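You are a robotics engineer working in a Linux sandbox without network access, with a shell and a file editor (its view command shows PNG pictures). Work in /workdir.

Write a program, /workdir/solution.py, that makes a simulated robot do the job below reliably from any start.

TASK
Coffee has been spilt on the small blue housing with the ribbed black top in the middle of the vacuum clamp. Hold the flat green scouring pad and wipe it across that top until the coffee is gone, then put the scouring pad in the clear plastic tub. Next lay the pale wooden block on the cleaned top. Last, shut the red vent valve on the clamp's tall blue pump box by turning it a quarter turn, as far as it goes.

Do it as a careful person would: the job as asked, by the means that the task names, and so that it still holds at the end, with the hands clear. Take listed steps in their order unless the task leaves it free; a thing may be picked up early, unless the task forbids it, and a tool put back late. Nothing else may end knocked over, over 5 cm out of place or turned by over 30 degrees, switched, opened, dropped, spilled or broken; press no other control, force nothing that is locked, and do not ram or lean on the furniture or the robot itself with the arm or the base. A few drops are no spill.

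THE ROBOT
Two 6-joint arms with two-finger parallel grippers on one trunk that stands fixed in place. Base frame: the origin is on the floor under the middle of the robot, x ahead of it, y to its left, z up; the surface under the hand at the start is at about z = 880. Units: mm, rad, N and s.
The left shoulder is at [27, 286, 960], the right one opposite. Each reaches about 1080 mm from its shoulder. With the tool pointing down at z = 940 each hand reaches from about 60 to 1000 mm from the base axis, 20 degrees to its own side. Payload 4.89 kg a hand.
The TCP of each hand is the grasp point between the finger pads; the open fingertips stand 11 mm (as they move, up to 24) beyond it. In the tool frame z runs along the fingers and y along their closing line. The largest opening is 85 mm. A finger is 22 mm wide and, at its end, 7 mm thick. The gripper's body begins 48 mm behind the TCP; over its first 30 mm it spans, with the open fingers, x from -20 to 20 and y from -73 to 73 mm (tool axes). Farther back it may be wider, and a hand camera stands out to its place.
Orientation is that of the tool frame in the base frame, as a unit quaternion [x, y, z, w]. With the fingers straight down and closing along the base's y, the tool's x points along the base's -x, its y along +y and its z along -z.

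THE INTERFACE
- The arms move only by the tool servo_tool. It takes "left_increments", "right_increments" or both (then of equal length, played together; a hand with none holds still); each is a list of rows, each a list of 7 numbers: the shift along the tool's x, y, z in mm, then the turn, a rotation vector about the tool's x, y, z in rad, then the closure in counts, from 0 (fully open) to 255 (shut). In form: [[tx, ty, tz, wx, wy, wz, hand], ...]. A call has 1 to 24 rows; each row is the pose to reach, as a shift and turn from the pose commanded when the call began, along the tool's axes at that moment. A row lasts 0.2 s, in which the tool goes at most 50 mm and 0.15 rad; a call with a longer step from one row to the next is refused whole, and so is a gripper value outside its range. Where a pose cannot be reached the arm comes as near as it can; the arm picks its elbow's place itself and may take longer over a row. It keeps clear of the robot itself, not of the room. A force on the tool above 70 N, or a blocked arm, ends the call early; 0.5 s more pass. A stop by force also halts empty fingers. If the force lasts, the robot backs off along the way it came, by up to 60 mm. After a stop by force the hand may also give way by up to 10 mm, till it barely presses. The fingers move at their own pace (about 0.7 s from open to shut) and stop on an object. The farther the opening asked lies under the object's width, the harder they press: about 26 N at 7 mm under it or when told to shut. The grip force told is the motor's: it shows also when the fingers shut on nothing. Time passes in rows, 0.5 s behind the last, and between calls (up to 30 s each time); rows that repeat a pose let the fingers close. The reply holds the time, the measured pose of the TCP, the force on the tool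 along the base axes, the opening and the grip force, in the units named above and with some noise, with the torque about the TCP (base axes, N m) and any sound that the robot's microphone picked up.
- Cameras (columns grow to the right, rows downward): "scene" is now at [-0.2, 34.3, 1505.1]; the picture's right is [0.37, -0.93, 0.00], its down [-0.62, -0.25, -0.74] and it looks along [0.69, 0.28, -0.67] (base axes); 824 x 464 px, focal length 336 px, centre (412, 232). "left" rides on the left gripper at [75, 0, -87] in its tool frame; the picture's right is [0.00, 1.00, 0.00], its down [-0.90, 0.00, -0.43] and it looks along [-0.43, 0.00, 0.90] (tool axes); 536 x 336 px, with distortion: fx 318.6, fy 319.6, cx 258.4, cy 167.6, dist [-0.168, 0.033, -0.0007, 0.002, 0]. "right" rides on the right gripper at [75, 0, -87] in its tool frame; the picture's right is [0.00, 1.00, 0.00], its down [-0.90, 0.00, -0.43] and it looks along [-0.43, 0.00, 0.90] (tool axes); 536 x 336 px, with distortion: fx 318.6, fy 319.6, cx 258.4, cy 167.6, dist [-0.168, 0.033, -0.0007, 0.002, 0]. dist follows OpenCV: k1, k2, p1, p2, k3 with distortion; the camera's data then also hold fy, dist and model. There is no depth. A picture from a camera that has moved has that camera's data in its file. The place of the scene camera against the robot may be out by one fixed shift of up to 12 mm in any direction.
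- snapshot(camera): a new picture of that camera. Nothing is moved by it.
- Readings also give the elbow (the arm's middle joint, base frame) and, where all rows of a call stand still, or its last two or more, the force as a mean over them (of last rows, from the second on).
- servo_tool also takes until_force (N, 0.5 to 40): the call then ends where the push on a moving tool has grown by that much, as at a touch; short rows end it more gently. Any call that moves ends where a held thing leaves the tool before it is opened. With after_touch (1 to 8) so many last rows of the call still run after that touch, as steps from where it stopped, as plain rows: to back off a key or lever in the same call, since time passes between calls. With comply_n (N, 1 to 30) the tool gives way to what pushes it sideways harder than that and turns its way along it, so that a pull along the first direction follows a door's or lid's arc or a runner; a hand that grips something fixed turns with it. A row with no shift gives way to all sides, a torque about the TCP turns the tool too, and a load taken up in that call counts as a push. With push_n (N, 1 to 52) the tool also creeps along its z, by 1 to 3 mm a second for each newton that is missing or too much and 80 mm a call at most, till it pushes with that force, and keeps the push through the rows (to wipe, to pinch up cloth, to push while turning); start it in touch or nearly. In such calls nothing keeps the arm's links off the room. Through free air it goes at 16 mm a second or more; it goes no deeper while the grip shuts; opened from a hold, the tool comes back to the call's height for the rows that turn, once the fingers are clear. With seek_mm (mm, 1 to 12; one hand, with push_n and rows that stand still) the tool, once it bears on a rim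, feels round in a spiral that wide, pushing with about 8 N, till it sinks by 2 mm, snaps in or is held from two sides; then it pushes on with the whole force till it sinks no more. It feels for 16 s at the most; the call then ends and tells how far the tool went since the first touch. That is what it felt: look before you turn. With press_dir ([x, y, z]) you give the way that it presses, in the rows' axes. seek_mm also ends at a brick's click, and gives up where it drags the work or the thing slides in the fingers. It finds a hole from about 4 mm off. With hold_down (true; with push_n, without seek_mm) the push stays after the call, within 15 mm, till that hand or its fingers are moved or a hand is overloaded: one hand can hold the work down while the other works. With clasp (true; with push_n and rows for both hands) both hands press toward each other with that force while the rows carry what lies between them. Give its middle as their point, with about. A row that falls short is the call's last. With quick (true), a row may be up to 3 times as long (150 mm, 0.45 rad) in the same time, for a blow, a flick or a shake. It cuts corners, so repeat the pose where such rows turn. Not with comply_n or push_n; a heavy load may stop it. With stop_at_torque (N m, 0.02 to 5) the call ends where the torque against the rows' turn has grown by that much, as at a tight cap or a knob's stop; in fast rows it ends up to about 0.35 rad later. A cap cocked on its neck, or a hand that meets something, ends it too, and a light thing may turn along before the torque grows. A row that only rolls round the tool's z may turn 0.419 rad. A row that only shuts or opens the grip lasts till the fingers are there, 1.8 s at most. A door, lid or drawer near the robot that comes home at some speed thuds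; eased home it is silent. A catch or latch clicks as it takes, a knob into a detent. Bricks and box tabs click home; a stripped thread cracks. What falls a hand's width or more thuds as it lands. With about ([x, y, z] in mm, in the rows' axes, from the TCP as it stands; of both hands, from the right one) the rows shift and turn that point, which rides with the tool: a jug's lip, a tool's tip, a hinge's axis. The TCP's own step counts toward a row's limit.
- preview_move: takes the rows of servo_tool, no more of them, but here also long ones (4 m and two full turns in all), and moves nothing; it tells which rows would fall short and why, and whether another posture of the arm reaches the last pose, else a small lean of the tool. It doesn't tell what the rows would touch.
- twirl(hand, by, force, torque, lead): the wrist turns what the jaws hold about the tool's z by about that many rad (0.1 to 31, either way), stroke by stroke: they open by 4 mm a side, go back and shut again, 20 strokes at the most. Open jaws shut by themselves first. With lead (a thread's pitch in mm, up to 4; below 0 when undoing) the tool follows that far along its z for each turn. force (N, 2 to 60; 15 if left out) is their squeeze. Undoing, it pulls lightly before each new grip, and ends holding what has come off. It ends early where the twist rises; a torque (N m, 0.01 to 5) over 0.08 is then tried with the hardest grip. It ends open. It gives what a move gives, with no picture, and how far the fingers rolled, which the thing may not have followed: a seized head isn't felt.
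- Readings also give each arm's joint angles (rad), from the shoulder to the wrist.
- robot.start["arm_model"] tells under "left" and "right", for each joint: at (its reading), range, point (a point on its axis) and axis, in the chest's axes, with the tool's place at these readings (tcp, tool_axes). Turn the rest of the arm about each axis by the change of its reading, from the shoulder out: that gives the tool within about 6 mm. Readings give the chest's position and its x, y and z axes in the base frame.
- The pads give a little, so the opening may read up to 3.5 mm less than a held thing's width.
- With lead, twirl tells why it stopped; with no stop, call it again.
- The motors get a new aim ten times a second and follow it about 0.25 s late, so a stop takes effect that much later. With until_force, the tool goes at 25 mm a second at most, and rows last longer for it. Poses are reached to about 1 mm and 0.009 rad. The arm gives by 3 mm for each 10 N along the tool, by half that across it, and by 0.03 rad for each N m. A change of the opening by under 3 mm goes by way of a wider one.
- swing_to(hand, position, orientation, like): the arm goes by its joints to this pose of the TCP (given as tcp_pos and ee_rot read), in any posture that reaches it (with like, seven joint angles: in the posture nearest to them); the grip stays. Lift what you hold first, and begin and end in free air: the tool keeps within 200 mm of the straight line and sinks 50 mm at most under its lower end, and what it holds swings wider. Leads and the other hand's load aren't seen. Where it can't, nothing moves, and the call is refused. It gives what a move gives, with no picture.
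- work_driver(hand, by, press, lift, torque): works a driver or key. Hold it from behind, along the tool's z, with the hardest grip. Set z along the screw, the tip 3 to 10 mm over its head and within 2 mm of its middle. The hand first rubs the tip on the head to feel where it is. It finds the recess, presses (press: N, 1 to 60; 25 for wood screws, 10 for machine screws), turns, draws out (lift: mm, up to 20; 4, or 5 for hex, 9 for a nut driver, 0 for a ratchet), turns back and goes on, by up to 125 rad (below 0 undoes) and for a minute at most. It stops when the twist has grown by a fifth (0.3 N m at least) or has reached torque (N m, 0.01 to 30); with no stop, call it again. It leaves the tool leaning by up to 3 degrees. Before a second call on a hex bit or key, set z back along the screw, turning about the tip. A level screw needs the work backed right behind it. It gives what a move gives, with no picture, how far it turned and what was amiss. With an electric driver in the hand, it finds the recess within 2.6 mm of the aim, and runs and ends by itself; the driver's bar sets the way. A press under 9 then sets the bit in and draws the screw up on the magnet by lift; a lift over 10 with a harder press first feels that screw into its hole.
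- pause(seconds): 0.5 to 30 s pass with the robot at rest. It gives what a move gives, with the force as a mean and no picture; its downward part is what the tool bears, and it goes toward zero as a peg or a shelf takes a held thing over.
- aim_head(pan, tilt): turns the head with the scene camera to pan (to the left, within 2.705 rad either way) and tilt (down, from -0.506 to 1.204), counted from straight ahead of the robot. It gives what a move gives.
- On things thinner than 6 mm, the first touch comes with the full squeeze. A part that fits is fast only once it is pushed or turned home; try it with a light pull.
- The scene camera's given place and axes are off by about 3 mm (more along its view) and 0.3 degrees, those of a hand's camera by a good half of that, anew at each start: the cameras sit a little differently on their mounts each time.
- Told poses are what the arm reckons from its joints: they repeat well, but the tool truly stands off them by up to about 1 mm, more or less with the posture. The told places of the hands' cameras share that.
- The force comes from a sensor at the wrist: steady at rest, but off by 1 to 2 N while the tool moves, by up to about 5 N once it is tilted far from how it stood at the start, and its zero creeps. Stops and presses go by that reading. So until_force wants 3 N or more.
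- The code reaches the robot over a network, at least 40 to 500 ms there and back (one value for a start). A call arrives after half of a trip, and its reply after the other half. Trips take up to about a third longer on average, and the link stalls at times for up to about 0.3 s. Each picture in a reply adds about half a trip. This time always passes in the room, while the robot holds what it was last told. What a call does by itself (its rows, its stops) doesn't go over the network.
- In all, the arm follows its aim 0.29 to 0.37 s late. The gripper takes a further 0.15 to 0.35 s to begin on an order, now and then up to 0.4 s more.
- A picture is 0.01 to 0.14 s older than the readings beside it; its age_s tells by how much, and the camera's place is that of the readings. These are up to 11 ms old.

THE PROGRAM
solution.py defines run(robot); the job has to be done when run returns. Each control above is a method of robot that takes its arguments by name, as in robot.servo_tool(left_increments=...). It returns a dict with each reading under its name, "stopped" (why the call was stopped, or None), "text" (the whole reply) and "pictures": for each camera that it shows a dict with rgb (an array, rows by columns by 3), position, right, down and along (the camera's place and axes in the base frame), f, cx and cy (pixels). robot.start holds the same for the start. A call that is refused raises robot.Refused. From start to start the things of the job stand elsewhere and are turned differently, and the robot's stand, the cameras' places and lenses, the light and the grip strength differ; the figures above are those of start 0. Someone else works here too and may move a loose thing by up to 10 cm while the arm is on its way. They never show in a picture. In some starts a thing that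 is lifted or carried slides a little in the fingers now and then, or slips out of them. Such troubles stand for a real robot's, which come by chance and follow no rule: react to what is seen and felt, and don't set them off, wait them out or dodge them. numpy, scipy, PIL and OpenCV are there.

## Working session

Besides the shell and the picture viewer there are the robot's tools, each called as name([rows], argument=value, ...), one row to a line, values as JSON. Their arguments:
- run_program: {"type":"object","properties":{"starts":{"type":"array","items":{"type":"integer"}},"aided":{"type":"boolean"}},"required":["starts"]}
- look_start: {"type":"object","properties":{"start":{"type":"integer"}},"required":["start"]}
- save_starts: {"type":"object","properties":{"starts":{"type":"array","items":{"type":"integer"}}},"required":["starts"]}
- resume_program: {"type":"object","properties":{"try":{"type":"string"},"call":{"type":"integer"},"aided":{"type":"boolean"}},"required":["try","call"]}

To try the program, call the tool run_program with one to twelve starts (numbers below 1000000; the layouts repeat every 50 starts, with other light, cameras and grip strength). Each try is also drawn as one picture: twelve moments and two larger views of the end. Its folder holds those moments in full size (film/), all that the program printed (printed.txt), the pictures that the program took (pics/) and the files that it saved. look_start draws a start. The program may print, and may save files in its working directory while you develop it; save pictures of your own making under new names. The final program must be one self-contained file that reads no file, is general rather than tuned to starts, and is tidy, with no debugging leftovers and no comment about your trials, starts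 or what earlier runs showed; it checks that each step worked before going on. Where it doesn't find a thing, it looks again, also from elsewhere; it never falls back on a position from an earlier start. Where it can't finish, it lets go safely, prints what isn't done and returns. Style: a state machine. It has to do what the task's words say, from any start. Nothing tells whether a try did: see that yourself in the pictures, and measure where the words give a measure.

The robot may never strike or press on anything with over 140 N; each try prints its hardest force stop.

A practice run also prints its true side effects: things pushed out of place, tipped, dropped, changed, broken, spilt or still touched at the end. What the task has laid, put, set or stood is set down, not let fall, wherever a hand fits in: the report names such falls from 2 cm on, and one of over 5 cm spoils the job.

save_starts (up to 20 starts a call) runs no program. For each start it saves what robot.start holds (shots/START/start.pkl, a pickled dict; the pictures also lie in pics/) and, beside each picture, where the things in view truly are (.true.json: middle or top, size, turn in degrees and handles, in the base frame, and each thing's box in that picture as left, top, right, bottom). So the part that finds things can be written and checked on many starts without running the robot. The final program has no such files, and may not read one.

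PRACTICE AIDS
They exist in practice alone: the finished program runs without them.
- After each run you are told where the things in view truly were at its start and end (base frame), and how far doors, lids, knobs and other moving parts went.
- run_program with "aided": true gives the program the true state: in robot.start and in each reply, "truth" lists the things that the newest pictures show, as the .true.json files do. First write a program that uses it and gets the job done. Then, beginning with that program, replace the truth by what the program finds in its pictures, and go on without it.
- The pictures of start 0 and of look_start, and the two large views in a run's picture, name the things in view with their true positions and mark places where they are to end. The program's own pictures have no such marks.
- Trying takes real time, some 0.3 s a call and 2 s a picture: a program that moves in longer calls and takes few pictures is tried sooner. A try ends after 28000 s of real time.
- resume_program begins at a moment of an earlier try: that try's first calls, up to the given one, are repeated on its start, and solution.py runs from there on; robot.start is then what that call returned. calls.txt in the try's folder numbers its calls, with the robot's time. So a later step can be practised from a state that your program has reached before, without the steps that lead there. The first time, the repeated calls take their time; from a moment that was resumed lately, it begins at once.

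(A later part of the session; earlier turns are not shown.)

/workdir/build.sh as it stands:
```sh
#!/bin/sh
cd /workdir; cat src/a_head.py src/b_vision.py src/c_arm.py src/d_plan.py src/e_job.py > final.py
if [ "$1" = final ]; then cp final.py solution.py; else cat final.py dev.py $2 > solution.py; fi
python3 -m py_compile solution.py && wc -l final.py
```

```bash
cd /workdir && cat src/e_job.py; cat dev.py; cat lg.sh; cat ed.py
```

```text
# ---------------------------------------------------------------- the job

WORK_AREA = np.array([580.0, 200.0, 0.0]), (380, 620)      # middle and half sizes
PARKED = {'left': np.array([500.0, 330.0, 1290.0]), 'right': np.array([380.0, -520.0, 1280.0])}
LOOKOUTS = [(450, 100), (650, 150), (450, 400), (500, 620), (650, -150), (450, -200)]
VALVE_FROM_POD = np.array([265.0, -50.0, 96.0])
VALVE_SHUT = np.radians(45)     # where the label SHUT stands, from the clamp's long axis
PUSH_RISE = 2.5                 # fingers that rise a little as they push can't wedge the pad
WIPE_SLANT = np.radians(35)
WIPE_FORCE = 3.5
LOOSE = PAD.height + 3.0        # an opening in which the pad can slide

MOST_RUNS = {'find_pad': 60, 'slide_pad': 30, 'nudge_pad': 20, 'find_block': 16}     # of other states: 10
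MOST_SETBACKS = 3               # of one state in a row

WIPED, STOWED, LAID, SHUT = ('wiping the coffee off', 'putting the pad in the tub',
                             'laying the block on the top', 'shutting the vent valve')


class Job:
    """Each state is a method that returns the next state, or raises Setback."""

    def __init__(self, robot):
        self.cell = Cell(robot)
        self.left, self.right = Arm(self.cell, 'left'), Arm(self.cell, 'right')
        self.to_do = [WIPED, STOWED, LAID, SHUT]
        self.seen = {}              # where each shape was seen last
        self.bench = None
        self.held = None            # the pad's Edge in the left tool's frame
        self.carrier = None         # the arm with the block
        self.block_in_hand = None
        self.barred_yaws = []       # pushes that could not be begun
        self.barred_ys = []         # places on the bench's edge where the pad could not be taken
        self.nudged_at = []

    # Finding things

    def park(self, arm):
        if np.linalg.norm(arm.pose.p - PARKED[arm.name]) > 20:
            arm.travel(Pose(PARKED[arm.name], fingers_down(0.0)))

    def spot(self, view, shape):
        """Searches all of the work area that the view shows."""
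        middle, span = WORK_AREA
        if shape is PAD:
            patch = green_patch(view, at_height(middle, PAD.top), span, 3.0)
            return None if patch is None else flat(patch.mean(0))
        if shape is POD:
            return locate(view, POD, flat(at_height(middle, POD.top)), span, 0.5, lambda pose: amid_blue_parts(view, pose))
        return self.measure(view, shape, middle, span, least=0.6)

    def measure(self, view, shape, near, span=(190, 190), least=0.65):
        if shape is PAD:
            patch = green_patch(view, near, span, 0.8)
            pad = None if patch is None else loose_pad(view, patch)
            if pad and self.flat_on_bench(pad):
                return fit_outline(view, PAD, flat(at_height(pad.p, PAD.top), pad.yaw))[0]
            return pad
        if shape is BLOCK and self.cell.clamp:
            places = (locate(view, lying, flat(at_height(near, z + lying.height)), span, least,
                             accept=lambda pose: abs(ground(pose.p, self.cell.clamp[:2]) - z) < 11)
                      for lying, z in product((BLOCK, BLOCK_ON_EDGE), (BENCH_Z, PLATE_Z, POD.top)))
            return next(filter(None, places), None)
        return locate(view, shape, flat(at_height(near, shape.top)), span, least)

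    def flat_on_bench(self, pad):
        return (pad.R[2, 2] > np.cos(0.15) and pad.p[2] < PAD.top + 12
                and clearance(pad.p, pad.yaw, PAD.half, self.cell.clamp) > -4)

    def head_view(self, pan):
        for arm in (self.right, self.left):
            if arm.load is None:
                self.park(arm)
        self.cell.call('aim_head', pan=pan, tilt=0.95)
        return View(self.cell.call('snapshot', camera='scene')['pictures']['scene'])

    def guesses(self, shape):
        """Where it fell or was last, then where the head sees it, then where the hands see it from high up."""
        fell_at, self.cell.drop_site = self.cell.drop_site, None
        yield self.seen.get(shape) if fell_at is None else flat(at_height(fell_at, shape.top))
        yield self.spot(self.head_view(0.3), shape)
        for x, y in LOOKOUTS[::-1] if shape is POD else LOOKOUTS:
            point = np.array([x, y, BENCH_Z])
            yield self.spot(self.arm_for(point).look_down(point, 400), shape)

    def find(self, shape, arm=None):
        """Measures a thing from straight above."""
        for guess in self.guesses(shape):
            for _ in range(3):
                if guess is None:
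                    break
                view = (arm or self.arm_for(guess.p)).look_down(guess.p)
                pose = self.measure(view, shape, guess.p)
                if pose and np.linalg.norm(pose.p - guess.p) < 40:
                    self.seen[shape] = pose
                    return pose
                guess = pose or self.spot(view, shape)
        raise Setback(f'the {shape.name} is nowhere to be seen')

    def arm_for(self, point):
        """The left arm, unless the point is far from it and nearer to the right one. The other is put aside."""
        left, right = (np.linalg.norm(arm.base - point) for arm in (self.left, self.right))
        arm, other = (self.left, self.right) if left < max(right, 700) else (self.right, self.left)
        self.park(other)
        return arm

    def obstacles(self, *shapes):
        return self.cell.clamp + [Box(self.seen[shape], shape.half) for shape in shapes]

    def survey(self):
        view = self.head_view(0.2)
        self.seen = {shape: self.spot(view, shape) for shape in (POD, PAD, TUB, BLOCK)}
        pod = self.right.calibrate(POD, self.find(POD, self.right))
        self.cell.place_clamp(flat(pod.p, wrap(pod.yaw, np.pi / 2)))
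        return self.map_bench

    def map_bench(self):
        self.park(self.right)
        self.seen[TUB] = self.left.calibrate(TUB, self.find(TUB, self.left))
        clamp_front = self.cell.pod.p[0] - 208
        view = self.left.look_down(np.array([clamp_front + 50, 150, BENCH_Z]), 280, np.radians([-90, 90]))
        edge_x = bench_edge(view, clamp_front - 60, clamp_front + 5)
        if edge_x is None:
            raise Setback("the bench's edge is not to be seen")
        self.bench = Box(flat([edge_x + 500, 0, BENCH_Z]), (500, 1500))
        self.find(BLOCK)
        return self.find_pad

    # Taking the pad

    def scoops(self):
        pad = self.seen[PAD]
        if any(abs(pad.p[1] - y) < 15 for y in self.barred_ys):
            return []
        return scoop_options(self.left, pad, [self.bench] + self.obstacles(TUB, BLOCK), 4.0)

    def find_pad(self):
        pad = self.find(PAD)
        if WIPED not in self.to_do and lies_in(pad, self.seen[TUB]):
            return self.check_tub
        if self.scoops():
            return self.take_pad
        return self.slide_pad if self.flat_on_bench(pad) else self.nudge_pad

    def slide_pad(self):
        arm, pad, boxes = self.left, self.seen[PAD], self.obstacles(TUB, BLOCK)
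        push = plan_push(arm, pad, self.bench, boxes, self.barred_yaws, self.barred_ys)
        if push is None:
            block_in_way = plan_push(arm, pad, self.bench, self.obstacles(TUB), self.barred_yaws, self.barred_ys)
            return self.find_block if block_in_way else self.nudge_pad
        edge, length = push
        self.barred_yaws.append(edge.frame.yaw)
        self.park(self.right)
        stand_off = float(np.clip(finger_room(pad.p, edge, boxes) / 2, 4, 9))
        plans = [[beside, touching, touching.shifted(length * edge.frame.R[:, 0] + PUSH_RISE * UP)]
                 for beside, touching in zip(push_poses(edge, stand_off), push_poses(edge, 0))]
        beside, touching, end = plans[arm.choose(plans)]
        arm.travel(beside, opening=push_opening(edge))
        met = arm.feel_to(beside)
        moved = not pad_lies_at(arm.picture(), pad)
        if met and not moved:
            raise Setback('the fingers met something beside the pad')
        self.barred_yaws.clear()
        if moved:
            return self.find_pad
        arm.move(touching, step=4)
        for share in (1 - 45 / length, 1) if length > 80 else (1,):
            blocked = arm.feel_to(touching.shifted((end.p - touching.p) * share), force=15)
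            self.seen[PAD] = pad.shifted(at_height(arm.pose.p - touching.p, 0))
            if blocked or share == 1 or not pad_lies_at(arm.picture(), self.seen[PAD]):
                break
        arm.shift(-4 * edge.frame.R[:, 0])
        return self.find_pad

    def nudge_pad(self):
        pad = self.seen[PAD]
        arm = self.arm_for(pad.p)
        nudges = [nudge for nudge in plan_nudges(pad, self.bench, self.cell.clamp[0], self.obstacles(TUB, BLOCK))
                  if all(np.linalg.norm(nudge[2].p - place) > 12 for place in self.nudged_at)]
        if not nudges:
            raise Setback('the fingers have no room beside the pad')
        plans = [[start, start.shifted(shift)] for _, _, start, shift in nudges]
        _, opening, start, shift = nudges[arm.choose(plans, [nudge[0] / 5 for nudge in nudges])]
        self.nudged_at.append(start.p)
        self.barred_yaws.clear()
        arm.travel(start, opening=opening)
        if arm.feel_to(start) and arm.pose.p[2] > start.p[2] + 4:
            raise Setback('the fingers met something beside the pad')
        arm.feel_to(start.shifted(shift + PUSH_RISE * UP), force=12)
        self.seen[PAD] = pad.shifted(at_height(arm.pose.p - start.p, 0))
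        arm.shift(-4 * unit(shift))
        return self.find_pad

    def take_pad(self):
        arm, pad, options = self.left, self.seen[PAD], self.scoops()
        if WIPED in self.to_do:
            self.watch_top()
        else:
            self.park(self.right)
        self.barred_ys.append(pad.p[1])
        _, edge, offset = options[arm.choose([edge.scoop_entry(offset) for _, edge, offset in options])]
        before, under = edge.scoop_entry(offset)
        arm.travel(before, opening=SCOOP_OPENING)
        moved = not pad_lies_at(arm.picture(), pad)
        if not moved and (arm.feel_to(before, force=6) or arm.feel_to(under, force=6)):
            raise Setback("the fingers met something at the pad's edge")
        self.barred_ys.pop()
        if moved:
            return self.find_pad
        arm.move(*(edge.scoop_pose(offset, raised, SCOOP_OPENING) for raised in np.linspace(0, edge.lift, 10)))
        openings = np.linspace(SCOOP_OPENING, LOOSE, 6)
        arm.play([edge.scoop_pose(offset, edge.lift, opening) for opening in openings], openings)
        self.bite_fully(Edge(edge.hinged(edge.lift), edge.depth, edge.width))
        arm.shift([15, 0, 40], step=15)
        return self.wipe if WIPED in self.to_do else self.stow_pad

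    def bite_fully(self, edge):
        """Slides the loose fingers up the pad, whose far edge is resting on something, and shuts them."""
        arm = self.left
        along = arm.pose.R[:, 2]
        bite = fingertip(0) - arm.pose.local(edge.near_edge(0))[2]
        arm.load = None
        arm.feel_to(arm.pose.shifted(along * (FULL_BITE - bite)), force=8)
        arm.set_jaws(0)
        if not arm.grips(2.5, PAD.height + 3):
            raise Dropped('the fingers missed the pad')
        self.hold_pad(edge)

    @property
    def bite(self):
        return fingertip(0) - self.held.near_edge(0)[2]

    def hold_pad(self, edge):
        self.held = Edge(self.left.pose.inverse() @ edge.frame, edge.depth, edge.width)
        self.held.frame.p[1] = PAD.height / 2
        self.left.load = self.held.frame.at(box_corners((edge.depth, edge.width), PAD.height))

    # Wiping

    def wipe_pose(self, lane, along, above):
        """The left hand holding the pad's far edge across the ribs at this place of the top."""
        R = turn(UP, -np.pi / 2) @ turn(np.eye(3)[1], WIPE_SLANT)
        pad = Pose(np.array([lane, along, above]) + R @ [-self.held.depth, 0, PAD.height], R)
        return self.cell.pod @ pad @ self.held.frame.inverse()

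    def watch_top(self):
        """Brings the right camera to a slanted view of the top, free of glare."""
        R = turn(np.eye(3)[0], 0.35) @ fingers_down(np.pi / 2)
        station = self.cell.pod @ Pose(np.array([0.0, -170.0, 230.0]), R)
        if np.linalg.norm(self.right.pose.p - station.p) > 10:
            self.right.travel(station, opening=85.0)

    def inspect(self):
        """A picture of the top. It also tells how the pad sits in the left hand."""
        self.watch_top()
        view, tool = self.right.picture(), self.left.pose
        pad = locate(view, PAD, tool @ self.held.frame, (60, 60), least=0.5)
        if pad:
            self.hold_pad(max(edges_of(pad), key=lambda edge: edge.frame.R[:, 0] @ tool.R[:, 2]))
        return view

    def wipe(self):
        arm = self.left
        arm.travel(self.wipe_pose(0, 85, 45))
        self.inspect()
        if self.bite < FULL_BITE - 15:
            return self.regrip_pad
        spread = max(74 - self.held.width, 6)
        for lane in (-spread, spread):
            zero = self.touch_top(lane, 62)
            start = arm.pose
            arm.move(start.shifted(-128 * self.cell.pod.R[:, 1]), start, step=12,
                     push_n=max(WIPE_FORCE + zero, 1.0), press_dir=(-UP @ start.R).tolist())
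            arm.shift(18 * UP)
        return self.check_top

    def touch_top(self, lane, along):
        """Sets the pad's far edge on the top. Returns what the sensor read upward with the pad in the air."""
        self.left.move(self.wipe_pose(lane, along, 14))
        zero = float(self.left.reading('wrist_force')[2])
        if not self.left.feel_to(self.wipe_pose(lane, along, -14), force=3, step=3):
            raise Setback('the pad did not meet the top')
        return zero

    def regrip_pad(self):
        arm = self.left
        self.touch_top(0, -self.held.depth * 0.8)
        edge = Edge(arm.pose @ self.held.frame, self.held.depth, self.held.width)
        arm.load = None
        arm.set_jaws(LOOSE)
        self.bite_fully(edge)
        arm.shift(30 * UP)
        return self.wipe

    def check_top(self):
        self.left.move(self.wipe_pose(0, 85, 45))
        if coffee_area(self.inspect(), self.cell.pod) > 25:
            return self.wipe
        self.to_do.remove(WIPED)
        return self.stow_pad

    # Putting the pad away

    def stow_pad(self):
        arm, held, tub = self.left, self.held, self.seen[TUB]
        by_its_end = held.depth > held.width
        slant, let_go = np.radians((24, 4) if by_its_end else (50, 19))
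        rests = [Edge(edge.frame @ flat([0 if by_its_end else -5, 0, 0]), edge.depth, edge.width)
                 for end in (0, np.pi) for edge in edges_of(leaning_in(tub.spun(end))) if edge.depth == held.depth]
        goals = [rest.hinged(slant) @ held.frame.inverse() for rest in rests]
        choice = arm.choose([[goal.shifted(100 * UP), goal] for goal in goals], [-goal.p[2] / 60 for goal in goals])
        rest, goal = rests[choice], goals[choice]
        arm.travel(goal.shifted(100 * UP))
        now = locate(arm.picture(), TUB, tub, (30, 30), least=0.45)
        if now is None or np.linalg.norm(now.p - tub.p) > 9 or abs(wrap(now.yaw - tub.yaw, np.pi)) > 0.08:
            return self.find_tub
        if not arm.feel_to(goal.shifted(18 * UP), force=4):
            arm.feel_to(goal.shifted(-6 * UP), force=3, step=2)
        if arm.pose.p[2] > goal.p[2] + 22:
            raise Setback("the pad caught on the tub's wall")
        self.seen[PAD] = tub
        self.let_pad_down(rest, slant, let_go)
        return self.check_tub

    def let_pad_down(self, rest, slant, let_go, opening=40.0):
        """Lifts the upper finger, then lowers the pad's edge on the other one while drawing that out."""
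        arm, start = self.left, self.left.pose
        _, normal, along = start.R.T
        arm.load = None
        openings = np.linspace(PAD.height, opening, 5)
        poses = [start.shifted(normal * (w - PAD.height) / 2 + along * (fingertip(0) - fingertip(w))) for w in openings]
        arm.play(poses, openings)
        course = [(slant, self.bite), *np.linspace((slant, min(self.bite, SCOOP_BITE)), (let_go, 2), 7)]
        way = [poses[-1].shifted(rest.near_edge(raised) - rest.near_edge(slant) - along * (self.bite - bite))
               for raised, bite in course]
        arm.move(*way, way[-1].shifted(-25 * along), step=7)
        arm.shift(-20 * along + 30 * UP)

    def find_tub(self):
        self.find(TUB, self.left)
        return self.stow_pad

    def check_tub(self):
        if not lies_in(self.find(PAD), self.seen[TUB]):
            raise Dropped('the pad is not in the tub')
        self.to_do.remove(STOWED)
        return self.find_block

    # The block

    def find_block(self):
        block = self.find(BLOCK)
        on_edge = block.p[2] - ground(block.p, self.cell.clamp[:2]) > (BLOCK.height + BLOCK_ON_EDGE.height) / 2
        return self.tip_block if on_edge else self.take_block

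    def tip_block(self, opening=50.0):
        """Rolls the block, which stands on a narrow side, back onto a broad one."""
        block = self.seen[BLOCK]
        arm = self.arm_for(block.p)
        plans, costs = [], []
        for side, flip in product((-np.pi / 2, np.pi / 2), (0, np.pi)):
            frame = block.spun(side)
            plans.append([frame @ Pose(np.array([x, 0, z + fingertip(opening)]), fingers_down(flip))
                          for x, z in ((-37, -12), (-29, -12), (-9, -2), (18, 0))])
            needed = np.vstack([plans[-1][0].at(hand_points(opening)), frame.at([[80, y, -50] for y in (-76, 0, 76)])])
            costs.append(-min(room(needed, self.obstacles(TUB)).min(), 30) / 5)
        beside, *roll = plans[arm.choose(plans, costs)]
        arm.travel(beside, opening=opening)
        if arm.feel_to(beside):
            raise Setback('the fingers met something beside the block')
        arm.move(*roll, step=4, until_force=12)
        return self.find_block

    def take_block(self, opening=75.0):
        block = self.seen[BLOCK]
        arm = self.carrier = self.arm_for(block.p)
        grips, costs = [], []
        for yaw, lean, shift, depth in product((0, np.pi), (0, -0.3, 0.3), (0, -20, 20, -45, 45), (10, 4)):
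            grips.append(block @ Pose(np.array([shift, 0, -depth]), fingers_down(yaw, lean)))
            space = room(grips[-1].at(hand_points(opening)), self.obstacles(TUB)).min()
            costs.append(abs(shift) / 30 - depth / 30 + abs(lean) + max(4 - space, 0) / 3)
        grip = grips[arm.choose([[grip.shifted(80 * UP), grip] for grip in grips], costs)]
        arm.travel(grip.shifted(80 * UP), opening=opening)
        now, share = fit_outline(arm.picture(), BLOCK, block)
        if share < 0.25 or np.linalg.norm(now.p - block.p) > 10:
            return self.find_block
        if arm.feel_to(grip) and arm.pose.p[2] > block.p[2] + 2:
            raise Setback('the fingers came down on something at the block')
        arm.set_jaws(0)
        if not arm.grips(2 * BLOCK.half[1] - 6, 2 * BLOCK.half[1] + 4):
            raise Setback('the fingers missed the block')
        self.block_in_hand = arm.pose.inverse() @ block
        arm.load = self.block_in_hand.at(box_corners(BLOCK.half, BLOCK.height))
        return self.set_block_aside if STOWED in self.to_do else self.lay_block

    def set_block_aside(self):
        self.set_down(self.carrier, self.obstacles(TUB, BLOCK, PAD))
        self.seen[BLOCK], self.carrier = flat(at_height(self.carrier.pose.p, BLOCK.top)), None
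        self.find(BLOCK)
        return self.find_pad

    def set_down(self, arm, boxes):
        """Sets what the hand holds down on the emptiest part of the bench beside the clamp."""
        spots = self.cell.pod.at(lattice(np.arange(-50, 301, 25), np.arange(220, 341, 20)).reshape(-1, 3))
        spot = spots[clearance(spots, 0.0, (0, 0), boxes).argmax()]
        corners = arm.pose.at(arm.load)
        foot = arm.pose.inverse() @ flat(at_height(corners.mean(0), corners[:, 2].min()))
        goals = [flat(at_height(spot, BENCH_Z), yaw) @ foot.inverse() for yaw in np.radians(np.arange(0, 360, 30))]
        goal = goals[arm.choose([[goal] for goal in goals])]
        arm.travel(goal)
        arm.feel_to(goal.shifted(-10 * UP), step=3)
        arm.let_go()

    def lay_block(self):
        arm, place = self.carrier, self.cell.pod.shifted(BLOCK.height * UP)
        yaws = np.radians(np.arange(0, 360, 30))
        goals = [place.spun(yaw) @ self.block_in_hand.inverse() for yaw in yaws]
        goal = goals[arm.choose([[goal.shifted(45 * UP), goal] for goal in goals], np.abs(wrap(yaws, np.pi)))]
        if place.local(arm.pose.p)[1] > 190:
            arm.travel(goal.shifted(190 * place.R[:, 1]))
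        arm.travel(goal)
        if not (arm.feel_to(goal.shifted(12 * UP), force=6) or arm.feel_to(goal.shifted(-15 * UP), force=6, step=1.5)):
            raise Setback('the block did not meet the top')
        arm.let_go()
        arm.shift(55 * UP, step=20)
        self.seen[BLOCK] = place
        return self.check_block

    def check_block(self):
        offset = self.find(BLOCK).p - self.cell.pod.at(BLOCK.height * UP)
        if np.hypot(*offset[:2]) > 20 or abs(offset[2]) > 10:
            raise Dropped('the block does not lie on the middle of the top')
        self.to_do.remove(LAID)
        return self.turn_valve

    # The valve

    def find_valve(self):
        guess = self.cell.pod.at(VALVE_FROM_POD)
        for yaws in ((-150, -120, -90, -60, -30), (30, 60, 90, 120, 150)):
            valve = locate_valve(self.right.look_down(guess, 180, np.radians(yaws)), guess)
            if valve:
                shut = self.cell.pod.yaw + VALVE_SHUT
                to_turn = wrap(shut - valve.yaw - np.pi / 4, np.pi) + np.pi / 4
                return flat(valve.p, shut - to_turn), to_turn
        raise Setback('the valve is not to be seen')

    def turn_valve(self):
        arm = self.right
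        self.park(self.left)
        valve, to_turn = self.find_valve()
        grip = Pose(valve.p + 23 * UP, fingers_down(valve.yaw))
        arm.travel(grip, opening=30.0)
        if arm.feel_to(grip, step=4) and arm.pose.p[2] > grip.p[2] + 5:
            raise Setback('the fingers came down on the valve')
        arm.set_jaws(0)
        if not arm.grips(5, 16):
            raise Setback('the fingers missed the valve')
        near_stop, past_stop = (Pose(arm.pose.p, fingers_down(valve.yaw + to_turn + more)) for more in (-0.3, 0.3))
        at_stop = (arm.move(near_stop, turn_step=0.08, stop_at_torque=0.4)
                   or arm.move(past_stop, turn_step=0.026, stop_at_torque=0.25))
        arm.set_jaws(35)
        arm.shift(45 * UP, step=20)
        if not at_stop:
            raise Setback("the valve's stop was not felt")
        return self.check_valve

    def check_valve(self):
        if abs(self.find_valve()[1]) > np.radians(7):
            return self.turn_valve
        self.to_do.remove(SHUT)
        return self.clear_hands

    def clear_hands(self):
        self.park(self.right)
        self.park(self.left)
        return None

    # Setbacks

    def back_off(self):
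        """Frees both hands from whatever they may touch."""
        for arm in (self.left, self.right):
            with suppress(Setback):
                if arm.load is None and arm.grips(2, 85):
                    arm.let_go()
                lift = self.cell.lift_for_travel(arm.pose.at(arm.points))
                if lift > 1:
                    away = arm.pose.shifted(-at_height(arm.pose.R[:, 2], 0) * (45 if arm.load is None else 0))
                    arm.move(away, away.shifted(lift * UP), step=15)

    def give_up(self):
        for arm in (self.left, self.right):
            if arm.load is not None:
                with suppress(Setback):
                    self.set_down(arm, self.obstacles(TUB, BLOCK))
                arm.load = None
        self.back_off()
        with suppress(Setback):
            self.clear_hands()

    def resume(self):
        """The state that takes the job up again after a setback."""
        if self.cell.pod is None:
            return self.survey
        if self.bench is None or None in (self.seen[TUB], self.seen[BLOCK]):
            return self.map_bench
        if self.carrier and self.carrier.load is not None:
            return self.set_block_aside if STOWED in self.to_do else self.lay_block
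        self.carrier, has_pad = None, self.left.load is not None
        next_states = {WIPED: self.wipe if has_pad else self.find_pad, STOWED: self.find_tub if has_pad else self.find_pad,
                       LAID: self.find_block, SHUT: self.turn_valve}
        return next_states[self.to_do[0]] if self.to_do else self.clear_hands

    def run(self):
        state, runs, setbacks = self.survey, Counter(), Counter()
        while state:
            name = state.__name__
            runs[name] += 1
            if runs[name] > MOST_RUNS.get(name, 10) or setbacks[name] > MOST_SETBACKS:
                self.give_up()
                break
            try:
                state = state()
                setbacks[name] = 0
            except Setback as setback:
                print(f'{name}: {setback}')
                setbacks[name] += not isinstance(setback, Dropped)
                self.back_off()
                state = self.map_bench if state == self.slide_pad else self.resume()
        print('Not done: ' + ', '.join(self.to_do) if self.to_do else 'The job is done.')


def run(robot):
    Job(robot).run()


# ================= development hooks =================
import functools, time as _time, traceback
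_log = open('log.txt', 'w')
_truth = {}
_NAMES = {'pad': 'scouring pad', 'tub': 'plastic drip tub', 'block': 'pine offcut', 'ribbed top': 'vacuum clamp pod'}
def _say(*a):
    print(*a, file=_log, flush=True)
def _fmt(p):
    return 'None' if p is None else f'({p.p[0]:.1f},{p.p[1]:.1f},{p.p[2]:.1f}) {np.degrees(p.yaw):.1f}'
def _tr(n):
    t = _truth.get(_NAMES.get(n, n))
    return '' if not t else f"{t.get('centre', t.get('top'))} y{t.get('yaw', t.get('now'))} t{t.get('tilt')}"
_call = Cell.call
_count = [0]
def _c(self, control, **a):
    r = _call(self, control, **a); _count[0] += 1
    for t in r.get('truth') or []: _truth[t['name']] = t
    if control == 'servo_tool':
        h = 'left' if 'left_increments' in a else 'right'
        _say(f"   #{_count[0]} t{r['t']} {h[0]} n{len(a[h+'_increments'])}", {k: v for k, v in a.items() if 'incr' not in k and k != 'press_dir'} or '', r[h+'_tcp_pos'], 'F', r[h+'_wrist_force'], 'w', r[h+'_grip_width'], (r['stopped'] or '')[11:75], r['text'][r['text'].find('heard'):][:40].replace('\n', ' ') if 'heard' in r['text'] else '')
    elif control == 'preview_move':
        if 'fall short' in r['text']: _say(f'  #{_count[0]} PREVIEW', r['text'][:170])
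    elif control == 'snapshot':
        _say(f"  #{_count[0]} snap {a['camera']}", 'pad', _tr('pad'), 'blk', _tr('block'), 'tub', _tr('tub'))
    return r
Cell.call = _c
_locate = locate
def locate(view, shape, *a, **k):
    p = _locate(view, shape, *a, **k)
    t = _truth.get(_NAMES.get(shape.name)); e = ''
    if t and p:
        c = p.p if 'top' in t else p.at([0, 0, -shape.height / 2])
        e = f"ERR {(c - t.get('centre', t.get('top'))).round(1)}"
    _say('  locate', shape.name, _fmt(p), 'q%.2f' % fit_outline(view, shape, p)[1] if p else '', e)
    return p
def _trace(name, show=str):
    f = globals()[name]
    def g(*a, **k):
        r = f(*a, **k); _say('  ' + name, show(r)); return r
    globals()[name] = g
_trace('bench_edge'); _trace('pad_lies_at'); _trace('coffee_area'); _trace('locate_valve', _fmt)
_trace('loose_pad', lambda r: r and _fmt(r) + ' tilt %.0f ctr %s TRUE %s' % (np.degrees(np.arccos(r.R[2, 2])), r.at([0, 0, -4.5]).round(), _tr('pad')))
_trace('plan_push', lambda r: r and f'face {np.degrees(r[0].frame.yaw):.0f} d{r[0].depth} shift {r[1].round(0)}')
def _state(name):
    f = getattr(Job, name)
    @functools.wraps(f)
    def g(self, *a, **k):
        _say(f"STATE {name} #{_count[0]} t{self.cell.readings['t']}")
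        try:
            return f(self, *a, **k)
        except Setback as e:
            _say('SETBACK', type(e).__name__, e); raise
        except Exception:
            _say(traceback.format_exc()); raise
    setattr(Job, name, g)
for _n in 'survey map_bench find_pad slide_pad take_pad wipe check_top stow_pad find_tub check_tub take_block lay_block check_block turn_valve check_valve clear_hands give_up set_block_aside regrip_pad find_block tip_block nudge_pad'.split():
    if hasattr(Job, _n): _state(_n)
_hold = Job.hold_pad
def _h(self, edge):
    _hold(self, edge); f = self.held.frame
    _say('  HELD', f'd{edge.depth}', f.p.round(1), 'turn %.1f' % np.degrees(np.arctan2(f.R[0, 0], f.R[2, 0])), 'cam', self.left.camera_error.round(1), self.right.camera_error.round(1))
Job.hold_pad = _h
#!/bin/sh
# compact log
grep -vE "^   #|snap" runs/$1/log.txt | sed -E 's/ +/ /g' | cut -c1-${2:-130} | tr '\n' '|' | sed 's/|STATE/\n/g'; echo
def edit(name,*pairs):
    p=f'/workdir/src/{name}.py'; s=open(p).read()
    for a,b in zip(pairs[::2],pairs[1::2]):
        if isinstance(a,tuple):
            i=s.index(a[0]); j=s.index(a[1],i+1) if a[1] else len(s); s=s[:i]+b+s[j:]
        else:
            assert s.count(a)==1,(s.count(a),a); s=s.replace(a,b)
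    open(p,'w').write(s)
```

```bash
cd /workdir && ./build.sh dev && ls runs | tail -5
```

```text
1396 final.py
020_start33
020_start4
020_start6
020_start7
020_start9
```

run_program(starts=[9,12], aided=true)

```text
start 9: the program ran to its end; ended at 281 s after 133 calls; force stops 0; side effects: none; picture: runs/021_start9/film.png
truly, at the start (base frame, mm): scouring pad middle [419.0, 343.0, 885.0], turned 83.0 degrees; plastic drip tub middle [669.0, 131.0, 905.0], turned 177.0 degrees; pine offcut middle [517.0, 88.0, 898.0], turned -84.0 degrees; vacuum clamp pod top [508.0, -210.0, 965.0], turned -90.0 degrees; vacuum clamp vent valve middle [773.0, -260.0, 1061.0], turned to 90.0 degrees (shut 0.0, open 90.0); vacuum clamp switch middle [333.0, -130.0, 916.0], slid to 0.0 (shut 0.0, open 14.0)
truly, at the end (base frame, mm): scouring pad middle [673.0, 128.0, 911.0], turned 174.0 degrees; plastic drip tub middle [669.0, 131.0, 905.0], turned 177.0 degrees; pine offcut middle [506.0, -210.0, 983.0], turned 0.0 degrees; vacuum clamp pod top [508.0, -210.0, 965.0], turned -90.0 degrees; vacuum clamp vent valve middle [773.0, -260.0, 1061.0], turned to 0.1 degrees (shut 0.0, open 90.0); bare fibreboard door middle [508.0, -724.0, 925.0], turned -88.0 degrees; bare fibreboard door middle [508.0, -722.0, 907.0], turned -89.0 degrees
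truly, parts that move: vacuum clamp vent valve turns from 0 (shut) to 90 (open) degrees: 90 at the start, 0 to 90 on the way, 0.1 at the end; vacuum clamp switch slides from 0 (shut) to 14 (open) mm: 0 at the start, 0 to 0 on the way, 0 at the end; cabinet hinge arm turns from 0 (shut) to 100 (open) degrees: -0 at the start, -0 to -0 on the way, -0 at the end; cabinet hinge arm turns from 0 (shut) to 100 (open) degrees: -0 at the start, -0 to -0 on the way, -0 at the end; cabinet hinge arm turns from 0 (shut) to 100 (open) degrees: -0 at the start, -0 to -0 on the way, -0 at the end; cabinet hinge arm turns from 0 (shut) to 100 (open) degrees: -0 at the start, -0 to -0 on the way, -0 at the end; cabinet hinge arm turns from 0 (shut) to 100 (open) degrees: -0 at the start, -0 to -0 on the way, -0 at the end; cabinet hinge arm turns from 0 (shut) to 100 (open) degrees: -0 at the start, -0 to -0 on the way, -0 at the end
lay_block: it slipped out of the left hand
The job is done.

start 12: the program ran to its end; ended at 371 s after 165 calls; force stops 0; side effects: none; picture: runs/021_start12/film.png
truly, at the start (base frame, mm): scouring pad middle [391.0, 111.0, 885.0], turned -103.0 degrees; plastic drip tub middle [426.0, 315.0, 905.0], turned -159.0 degrees; pine offcut middle [790.0, -76.0, 898.0], turned -5.0 degrees; vacuum clamp pod top [458.0, -260.0, 965.0], turned -90.0 degrees; vacuum clamp vent valve middle [723.0, -310.0, 1061.0], turned to 90.0 degrees (shut 0.0, open 90.0); vacuum clamp switch middle [283.0, -180.0, 916.0], slid to 0.0 (shut 0.0, open 14.0)
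truly, at the end (base frame, mm): scouring pad middle [424.0, 443.0, 884.0], turned 8.0 degrees; plastic drip tub middle [465.0, 341.0, 905.0], turned -172.0 degrees; pine offcut middle [790.0, -76.0, 898.0], turned -5.0 degrees; vacuum clamp pod top [458.0, -260.0, 965.0], turned -90.0 degrees; vacuum clamp vent valve middle [723.0, -310.0, 1061.0], turned to 90.0 degrees (shut 0.0, open 90.0); cabinet hinge arm middle [712.0, 350.0, 904.0], turned to -0.0 degrees (shut 0.0, open 100.0); bare fibreboard door middle [458.0, -774.0, 925.0], turned -88.0 degrees; cabinet hinge arm middle [712.0, 249.0, 904.0], turned to -0.0 degrees (shut 0.0, open 100.0)
truly, parts that move: vacuum clamp vent valve turns from 0 (shut) to 90 (open) degrees: 90 at the start, 90 to 90 on the way, 90 at the end; vacuum clamp switch slides from 0 (shut) to 14 (open) mm: 0 at the start, 0 to 0 on the way, 0 at the end; cabinet hinge arm turns from 0 (shut) to 100 (open) degrees: -0 at the start, -0 to -0 on the way, -0 at the end; cabinet hinge arm turns from 0 (shut) to 100 (open) degrees: -0 at the start, -0 to -0 on the way, -0 at the end; cabinet hinge arm turns from 0 (shut) to 100 (open) degrees: -0 at the start, -0 to -0 on the way, -0 at the end; cabinet hinge arm turns from 0 (shut) to 100 (open) degrees: -0 at the start, -0 to -0 on the way, -0 at the end; cabinet hinge arm turns from 0 (shut) to 100 (open) degrees: -0 at the start, -0 to -0 on the way, -0 at the end; cabinet hinge arm turns from 0 (shut) to 100 (open) degrees: -0 at the start, -0 to -0 on the way, -0 at the end
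stow_pad: it slipped out of the left hand
check_tub: the pad is not in the tub
nudge_pad: the fingers have no room beside the pad
nudge_pad: the fingers have no room beside the pad
nudge_pad: the fingers have no room beside the pad
nudge_pad: the fingers have no room beside the pad
Not done: putting the pad in the tub, laying the block on the top, shutting the vent valve
```

```bash
cd /workdir && ./lg.sh 021_start12 170; echo; ./lg.sh 021_start9 170
```

```text
STATE survey #0 t0.0| locate ribbed top (453.3,-253.0,965.0) 89.9 q0.82 ERR [-4.7 7. 0. ]| locate tub (419.0,317.5,930.0) 20.9 q1.00 ERR [-7. 2.5 0. ]| locate block (782.8,-69.8,916.0) 174.7 q1.00 ERR [-7.2 6.2 0. ]| locate ribbed top (455.7,-260.2,965.0) -0.1 q1.00 ERR [-2.3 -0.2 0. ]| locate ribbed top (457.1,-258.0,965.0) -0.0 q1.00 ERR [-0.9 2. 0. ]
 map_bench #10 t18.4| locate tub (423.8,311.5,930.0) 20.6 q1.00 ERR [-2.2 -3.5 0. ]| locate tub (427.7,314.2,930.0) 20.6 q1.00 ERR [ 1.7 -0.8 0. ]| bench_edge 226.9281160432971| locate block (789.1,-75.2,916.0) 174.8 q1.00 ERR [-0.9 0.8 0. ]
 find_pad #24 t46.3| loose_pad (389.7,109.7,889.1) 76.6 tilt 1 ctr [390. 110. 885.] TRUE [391.0, 111.0, 885.0] y-103.0 t0
 slide_pad #28 t56.7| plan_push face 167 d50 shift 130.0| pad_lies_at True| pad_lies_at True
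 find_pad #37 t78.8| loose_pad (262.6,140.8,890.1) 76.2 tilt 1 ctr [263. 141. 886.] TRUE [264.0, 142.0, 885.0] y-104.0 t0
 slide_pad #40 t81.6| plan_push face -104 d75 shift 85.0| pad_lies_at True| pad_lies_at True
 find_pad #49 t103.6| loose_pad (242.0,56.8,890.2) 76.2 tilt 2 ctr [242. 57. 886.] TRUE [243.0, 58.0, 885.0] y-104.0 t0
 take_pad #52 t107.2| pad_lies_at True| HELD d50 [-0. 4.5 28.4] turn 0.0 cam [-1.5 -2.3 8.9] [ 1.9 0.7 -1.6]
 wipe #64 t139.8| locate pad (457.7,-146.7,1040.9) -0.1 q0.97 ERR [-0.3 1.8 0.2]| HELD d50 [ 0.8 4.5 38.2] turn -0.1 cam [-1.5 -2.3 8.9] [ 1.9 0.7 -1.6]
 check_top #74 t165.6| locate pad (456.3,-137.9,1046.0) -0.9 q0.97 ERR [-0.7 1.7 0.4]| HELD d50 [ 0.2 4.5 37.5] turn -1.0 cam [-1.5 -2.3 8.9] [ 1.9 0.7 -1.6]| coffee_area 0
 stow_pad #76 t167.0|SETBACK Dropped it slipped out of the left hand
 find_pad #79 t178.4| loose_pad (396.4,157.5,887.8) 127.0 tilt 0 ctr [396. 157. 883.] TRUE [398.0, 159.0, 884.0] y-53.0 t180
 slide_pad #83 t185.6| plan_push None| plan_push None
 nudge_pad #83 t185.6
 find_pad #88 t206.7| loose_pad (343.6,118.6,887.7) 126.9 tilt 0 ctr [344. 119. 883.] TRUE [345.0, 119.0, 884.0] y-53.0 t180
 slide_pad #91 t209.5| plan_push face 127 d75 shift 160.0| pad_lies_at True| pad_lies_at True
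 find_pad #100 t233.6| loose_pad (246.8,245.1,888.1) 127.0 tilt 1 ctr [247. 245. 884.] TRUE [248.0, 246.0, 884.0] y-53.0 t180
 take_pad #103 t236.3| pad_lies_at True| HELD d50 [-14.7 4.5 28.7] turn -0.1 cam [-1.5 -2.3 8.9] [ 1.9 0.7 -1.6]
 stow_pad #113 t260.0| locate tub None 
 find_tub #116 t264.3| locate tub None | locate tub None | locate tub (455.6,374.0,930.0) 21.7 q0.97 ERR [-7.4 2. 0. ]| locate tub (461.8,370.2,930.0) 21.6 q0.72 ERR [-1.2 -1.8 0. ]
 stow_pad #124 t273.1| locate tub (462.6,368.2,930.0) -158.3 q0.66 ERR [-0.4 -3.8 0. ]
 check_tub #132 t291.9| loose_pad None| loose_pad (423.2,436.2,914.5) -172.5 tilt 36 ctr [424. 434. 911.] TRUE [424.0, 435.0, 911.0] y8.0 t147|SETBACK Dropped the pad is not in the tub
 find_pad #138 t299.2| loose_pad (423.0,436.1,914.0) -172.5 tilt 36 ctr [423. 433. 910.] TRUE [424.0, 435.0, 911.0] y8.0 t147
 nudge_pad #141 t301.6
 find_pad #146 t314.7| loose_pad None| loose_pad (423.7,440.7,887.9) -171.7 tilt 1 ctr [424. 441. 883.] TRUE [424.0, 443.0, 884.0] y8.0 t180
 slide_pad #152 t320.8| plan_push None| plan_push None
 nudge_pad #152 t320.8|SETBACK Setback the fingers have no room beside the pad
 find_pad #152 t320.8| loose_pad (423.4,441.2,887.7) -171.7 tilt 1 ctr [423. 441. 883.] TRUE [424.0, 443.0, 884.0] y8.0 t180
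 slide_pad #155 t329.9| plan_push None| plan_push None
 nudge_pad #155 t329.9|SETBACK Setback the fingers have no room beside the pad
 find_pad #155 t329.9| loose_pad (423.6,440.9,888.2) -171.7 tilt 0 ctr [424. 441. 884.] TRUE [424.0, 443.0, 884.0] y8.0 t180
 slide_pad #158 t339.6| plan_push None| plan_push None
 nudge_pad #158 t339.6|SETBACK Setback the fingers have no room beside the pad
 find_pad #158 t339.6| loose_pad (423.4,441.1,887.6) -171.8 tilt 1 ctr [423. 441. 883.] TRUE [424.0, 443.0, 884.0] y8.0 t180
 slide_pad #161 t348.7| plan_push None| plan_push None
 nudge_pad #161 t348.7|SETBACK Setback the fingers have no room beside the pad
 find_pad #161 t348.7| loose_pad (423.3,440.9,887.6) -171.8 tilt 0 ctr [423. 441. 883.] TRUE [424.0, 443.0, 884.0] y8.0 t180
 slide_pad #164 t358.6| plan_push None| plan_push None
 give_up #164 t358.6
 clear_hands #164 t358.6|

STATE survey #0 t0.0| locate ribbed top (500.7,-210.6,965.0) 89.8 q0.79 ERR [-7.3 -0.6 0. ]| locate tub (660.4,129.7,930.0) 176.8 q1.00 ERR [-8.6 -1.3 0. ]| locate block (508.9,86.7,916.0) 95.4 q0.97 ERR [-8.1 -1.3 0. ]| locate ribbed top (507.2,-210.4,965.0) -0.1 q1.00 ERR [-0.8 -0.4 0. ]| locate ribbed top (507.1,-210.2,965.0) 89.8 q1.00 ERR [-0.9 -0.2 0. ]
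 map_bench #10 t17.6| locate tub (672.6,129.3,930.0) 176.6 q1.00 ERR [ 3.6 -1.7 0. ]| locate tub (667.5,129.6,930.0) 176.6 q1.00 ERR [-1.5 -1.4 0. ]| bench_edge 278.7288056035831| locate block (518.3,87.6,916.0) 95.3 q1.00 ERR [ 1.3 -0.4 0. ]
 find_pad #23 t37.2| loose_pad (419.8,342.4,888.1) 83.1 tilt 0 ctr [420. 342. 884.] TRUE [419.0, 343.0, 885.0] y83.0 t0
 slide_pad #26 t40.6| plan_push face -97 d75 shift 310.0| pad_lies_at True| pad_lies_at True
 find_pad #38 t76.2| loose_pad (383.0,33.8,888.0) 83.0 tilt 0 ctr [383. 34. 883.] TRUE [382.0, 34.0, 885.0] y83.0 t0
 slide_pad #41 t78.8| plan_push face 173 d50 shift 90.0| pad_lies_at True| pad_lies_at True
 find_pad #50 t98.2| loose_pad (293.8,45.1,887.9) 82.6 tilt 0 ctr [294. 45. 883.] TRUE [293.0, 46.0, 885.0] y83.0 t0
 take_pad #53 t100.5| pad_lies_at True| HELD d50 [ 1. 4.5 28.4] turn -0.2 cam [-1.4 -2.4 -0.4] [-0.1 -0.1 0.5]
 wipe #64 t128.3| locate pad (505.9,-96.6,1042.1) -0.3 q0.91 ERR [ 0.9 -1. -0.6]| HELD d50 [ 0.6 4.5 35.4] turn -0.3 cam [-1.4 -2.4 -0.4] [-0.1 -0.1 0.5]
 check_top #74 t152.4| locate pad (507.3,-89.2,1046.2) -0.0 q0.93 ERR [ 0.3 -0.6 0.5]| HELD d50 [ 0.8 4.5 35.1] turn -0.3 cam [-1.4 -2.4 -0.4] [-0.1 -0.1 0.5]| coffee_area 0
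 stow_pad #76 t153.7| locate tub (668.0,129.5,930.0) -3.4 q0.75 ERR [-1. -1.5 -0. ]
 check_tub #85 t179.4| loose_pad (674.1,126.3,910.5) 173.7 tilt 20 ctr [676. 127. 906.] TRUE [673.0, 128.0, 911.0] y174.0 t18
 find_block #89 t188.2| locate block (517.9,87.4,916.0) 95.3 q0.97 ERR [ 0.9 -0.6 0. ]
 take_block #92 t190.8
 lay_block #97 t203.3|SETBACK Dropped it slipped out of the left hand
 find_block #99 t206.0| locate block (509.0,75.2,916.0) 97.3 q0.97 ERR [ 1. -0.8 0. ]
 take_block #102 t208.9
 lay_block #107 t218.6
 check_block #114 t233.3| locate block None | locate block None | locate block (506.0,-210.7,1001.0) -0.0 q1.00 ERR [-0. -0.7 0. ]
 turn_valve #118 t243.1| locate_valve (772.6,-260.0,1061.0) -46.1
 check_valve #129 t271.5| locate_valve (772.6,-260.1,1061.0) 45.5
 clear_hands #132 t276.8|
```

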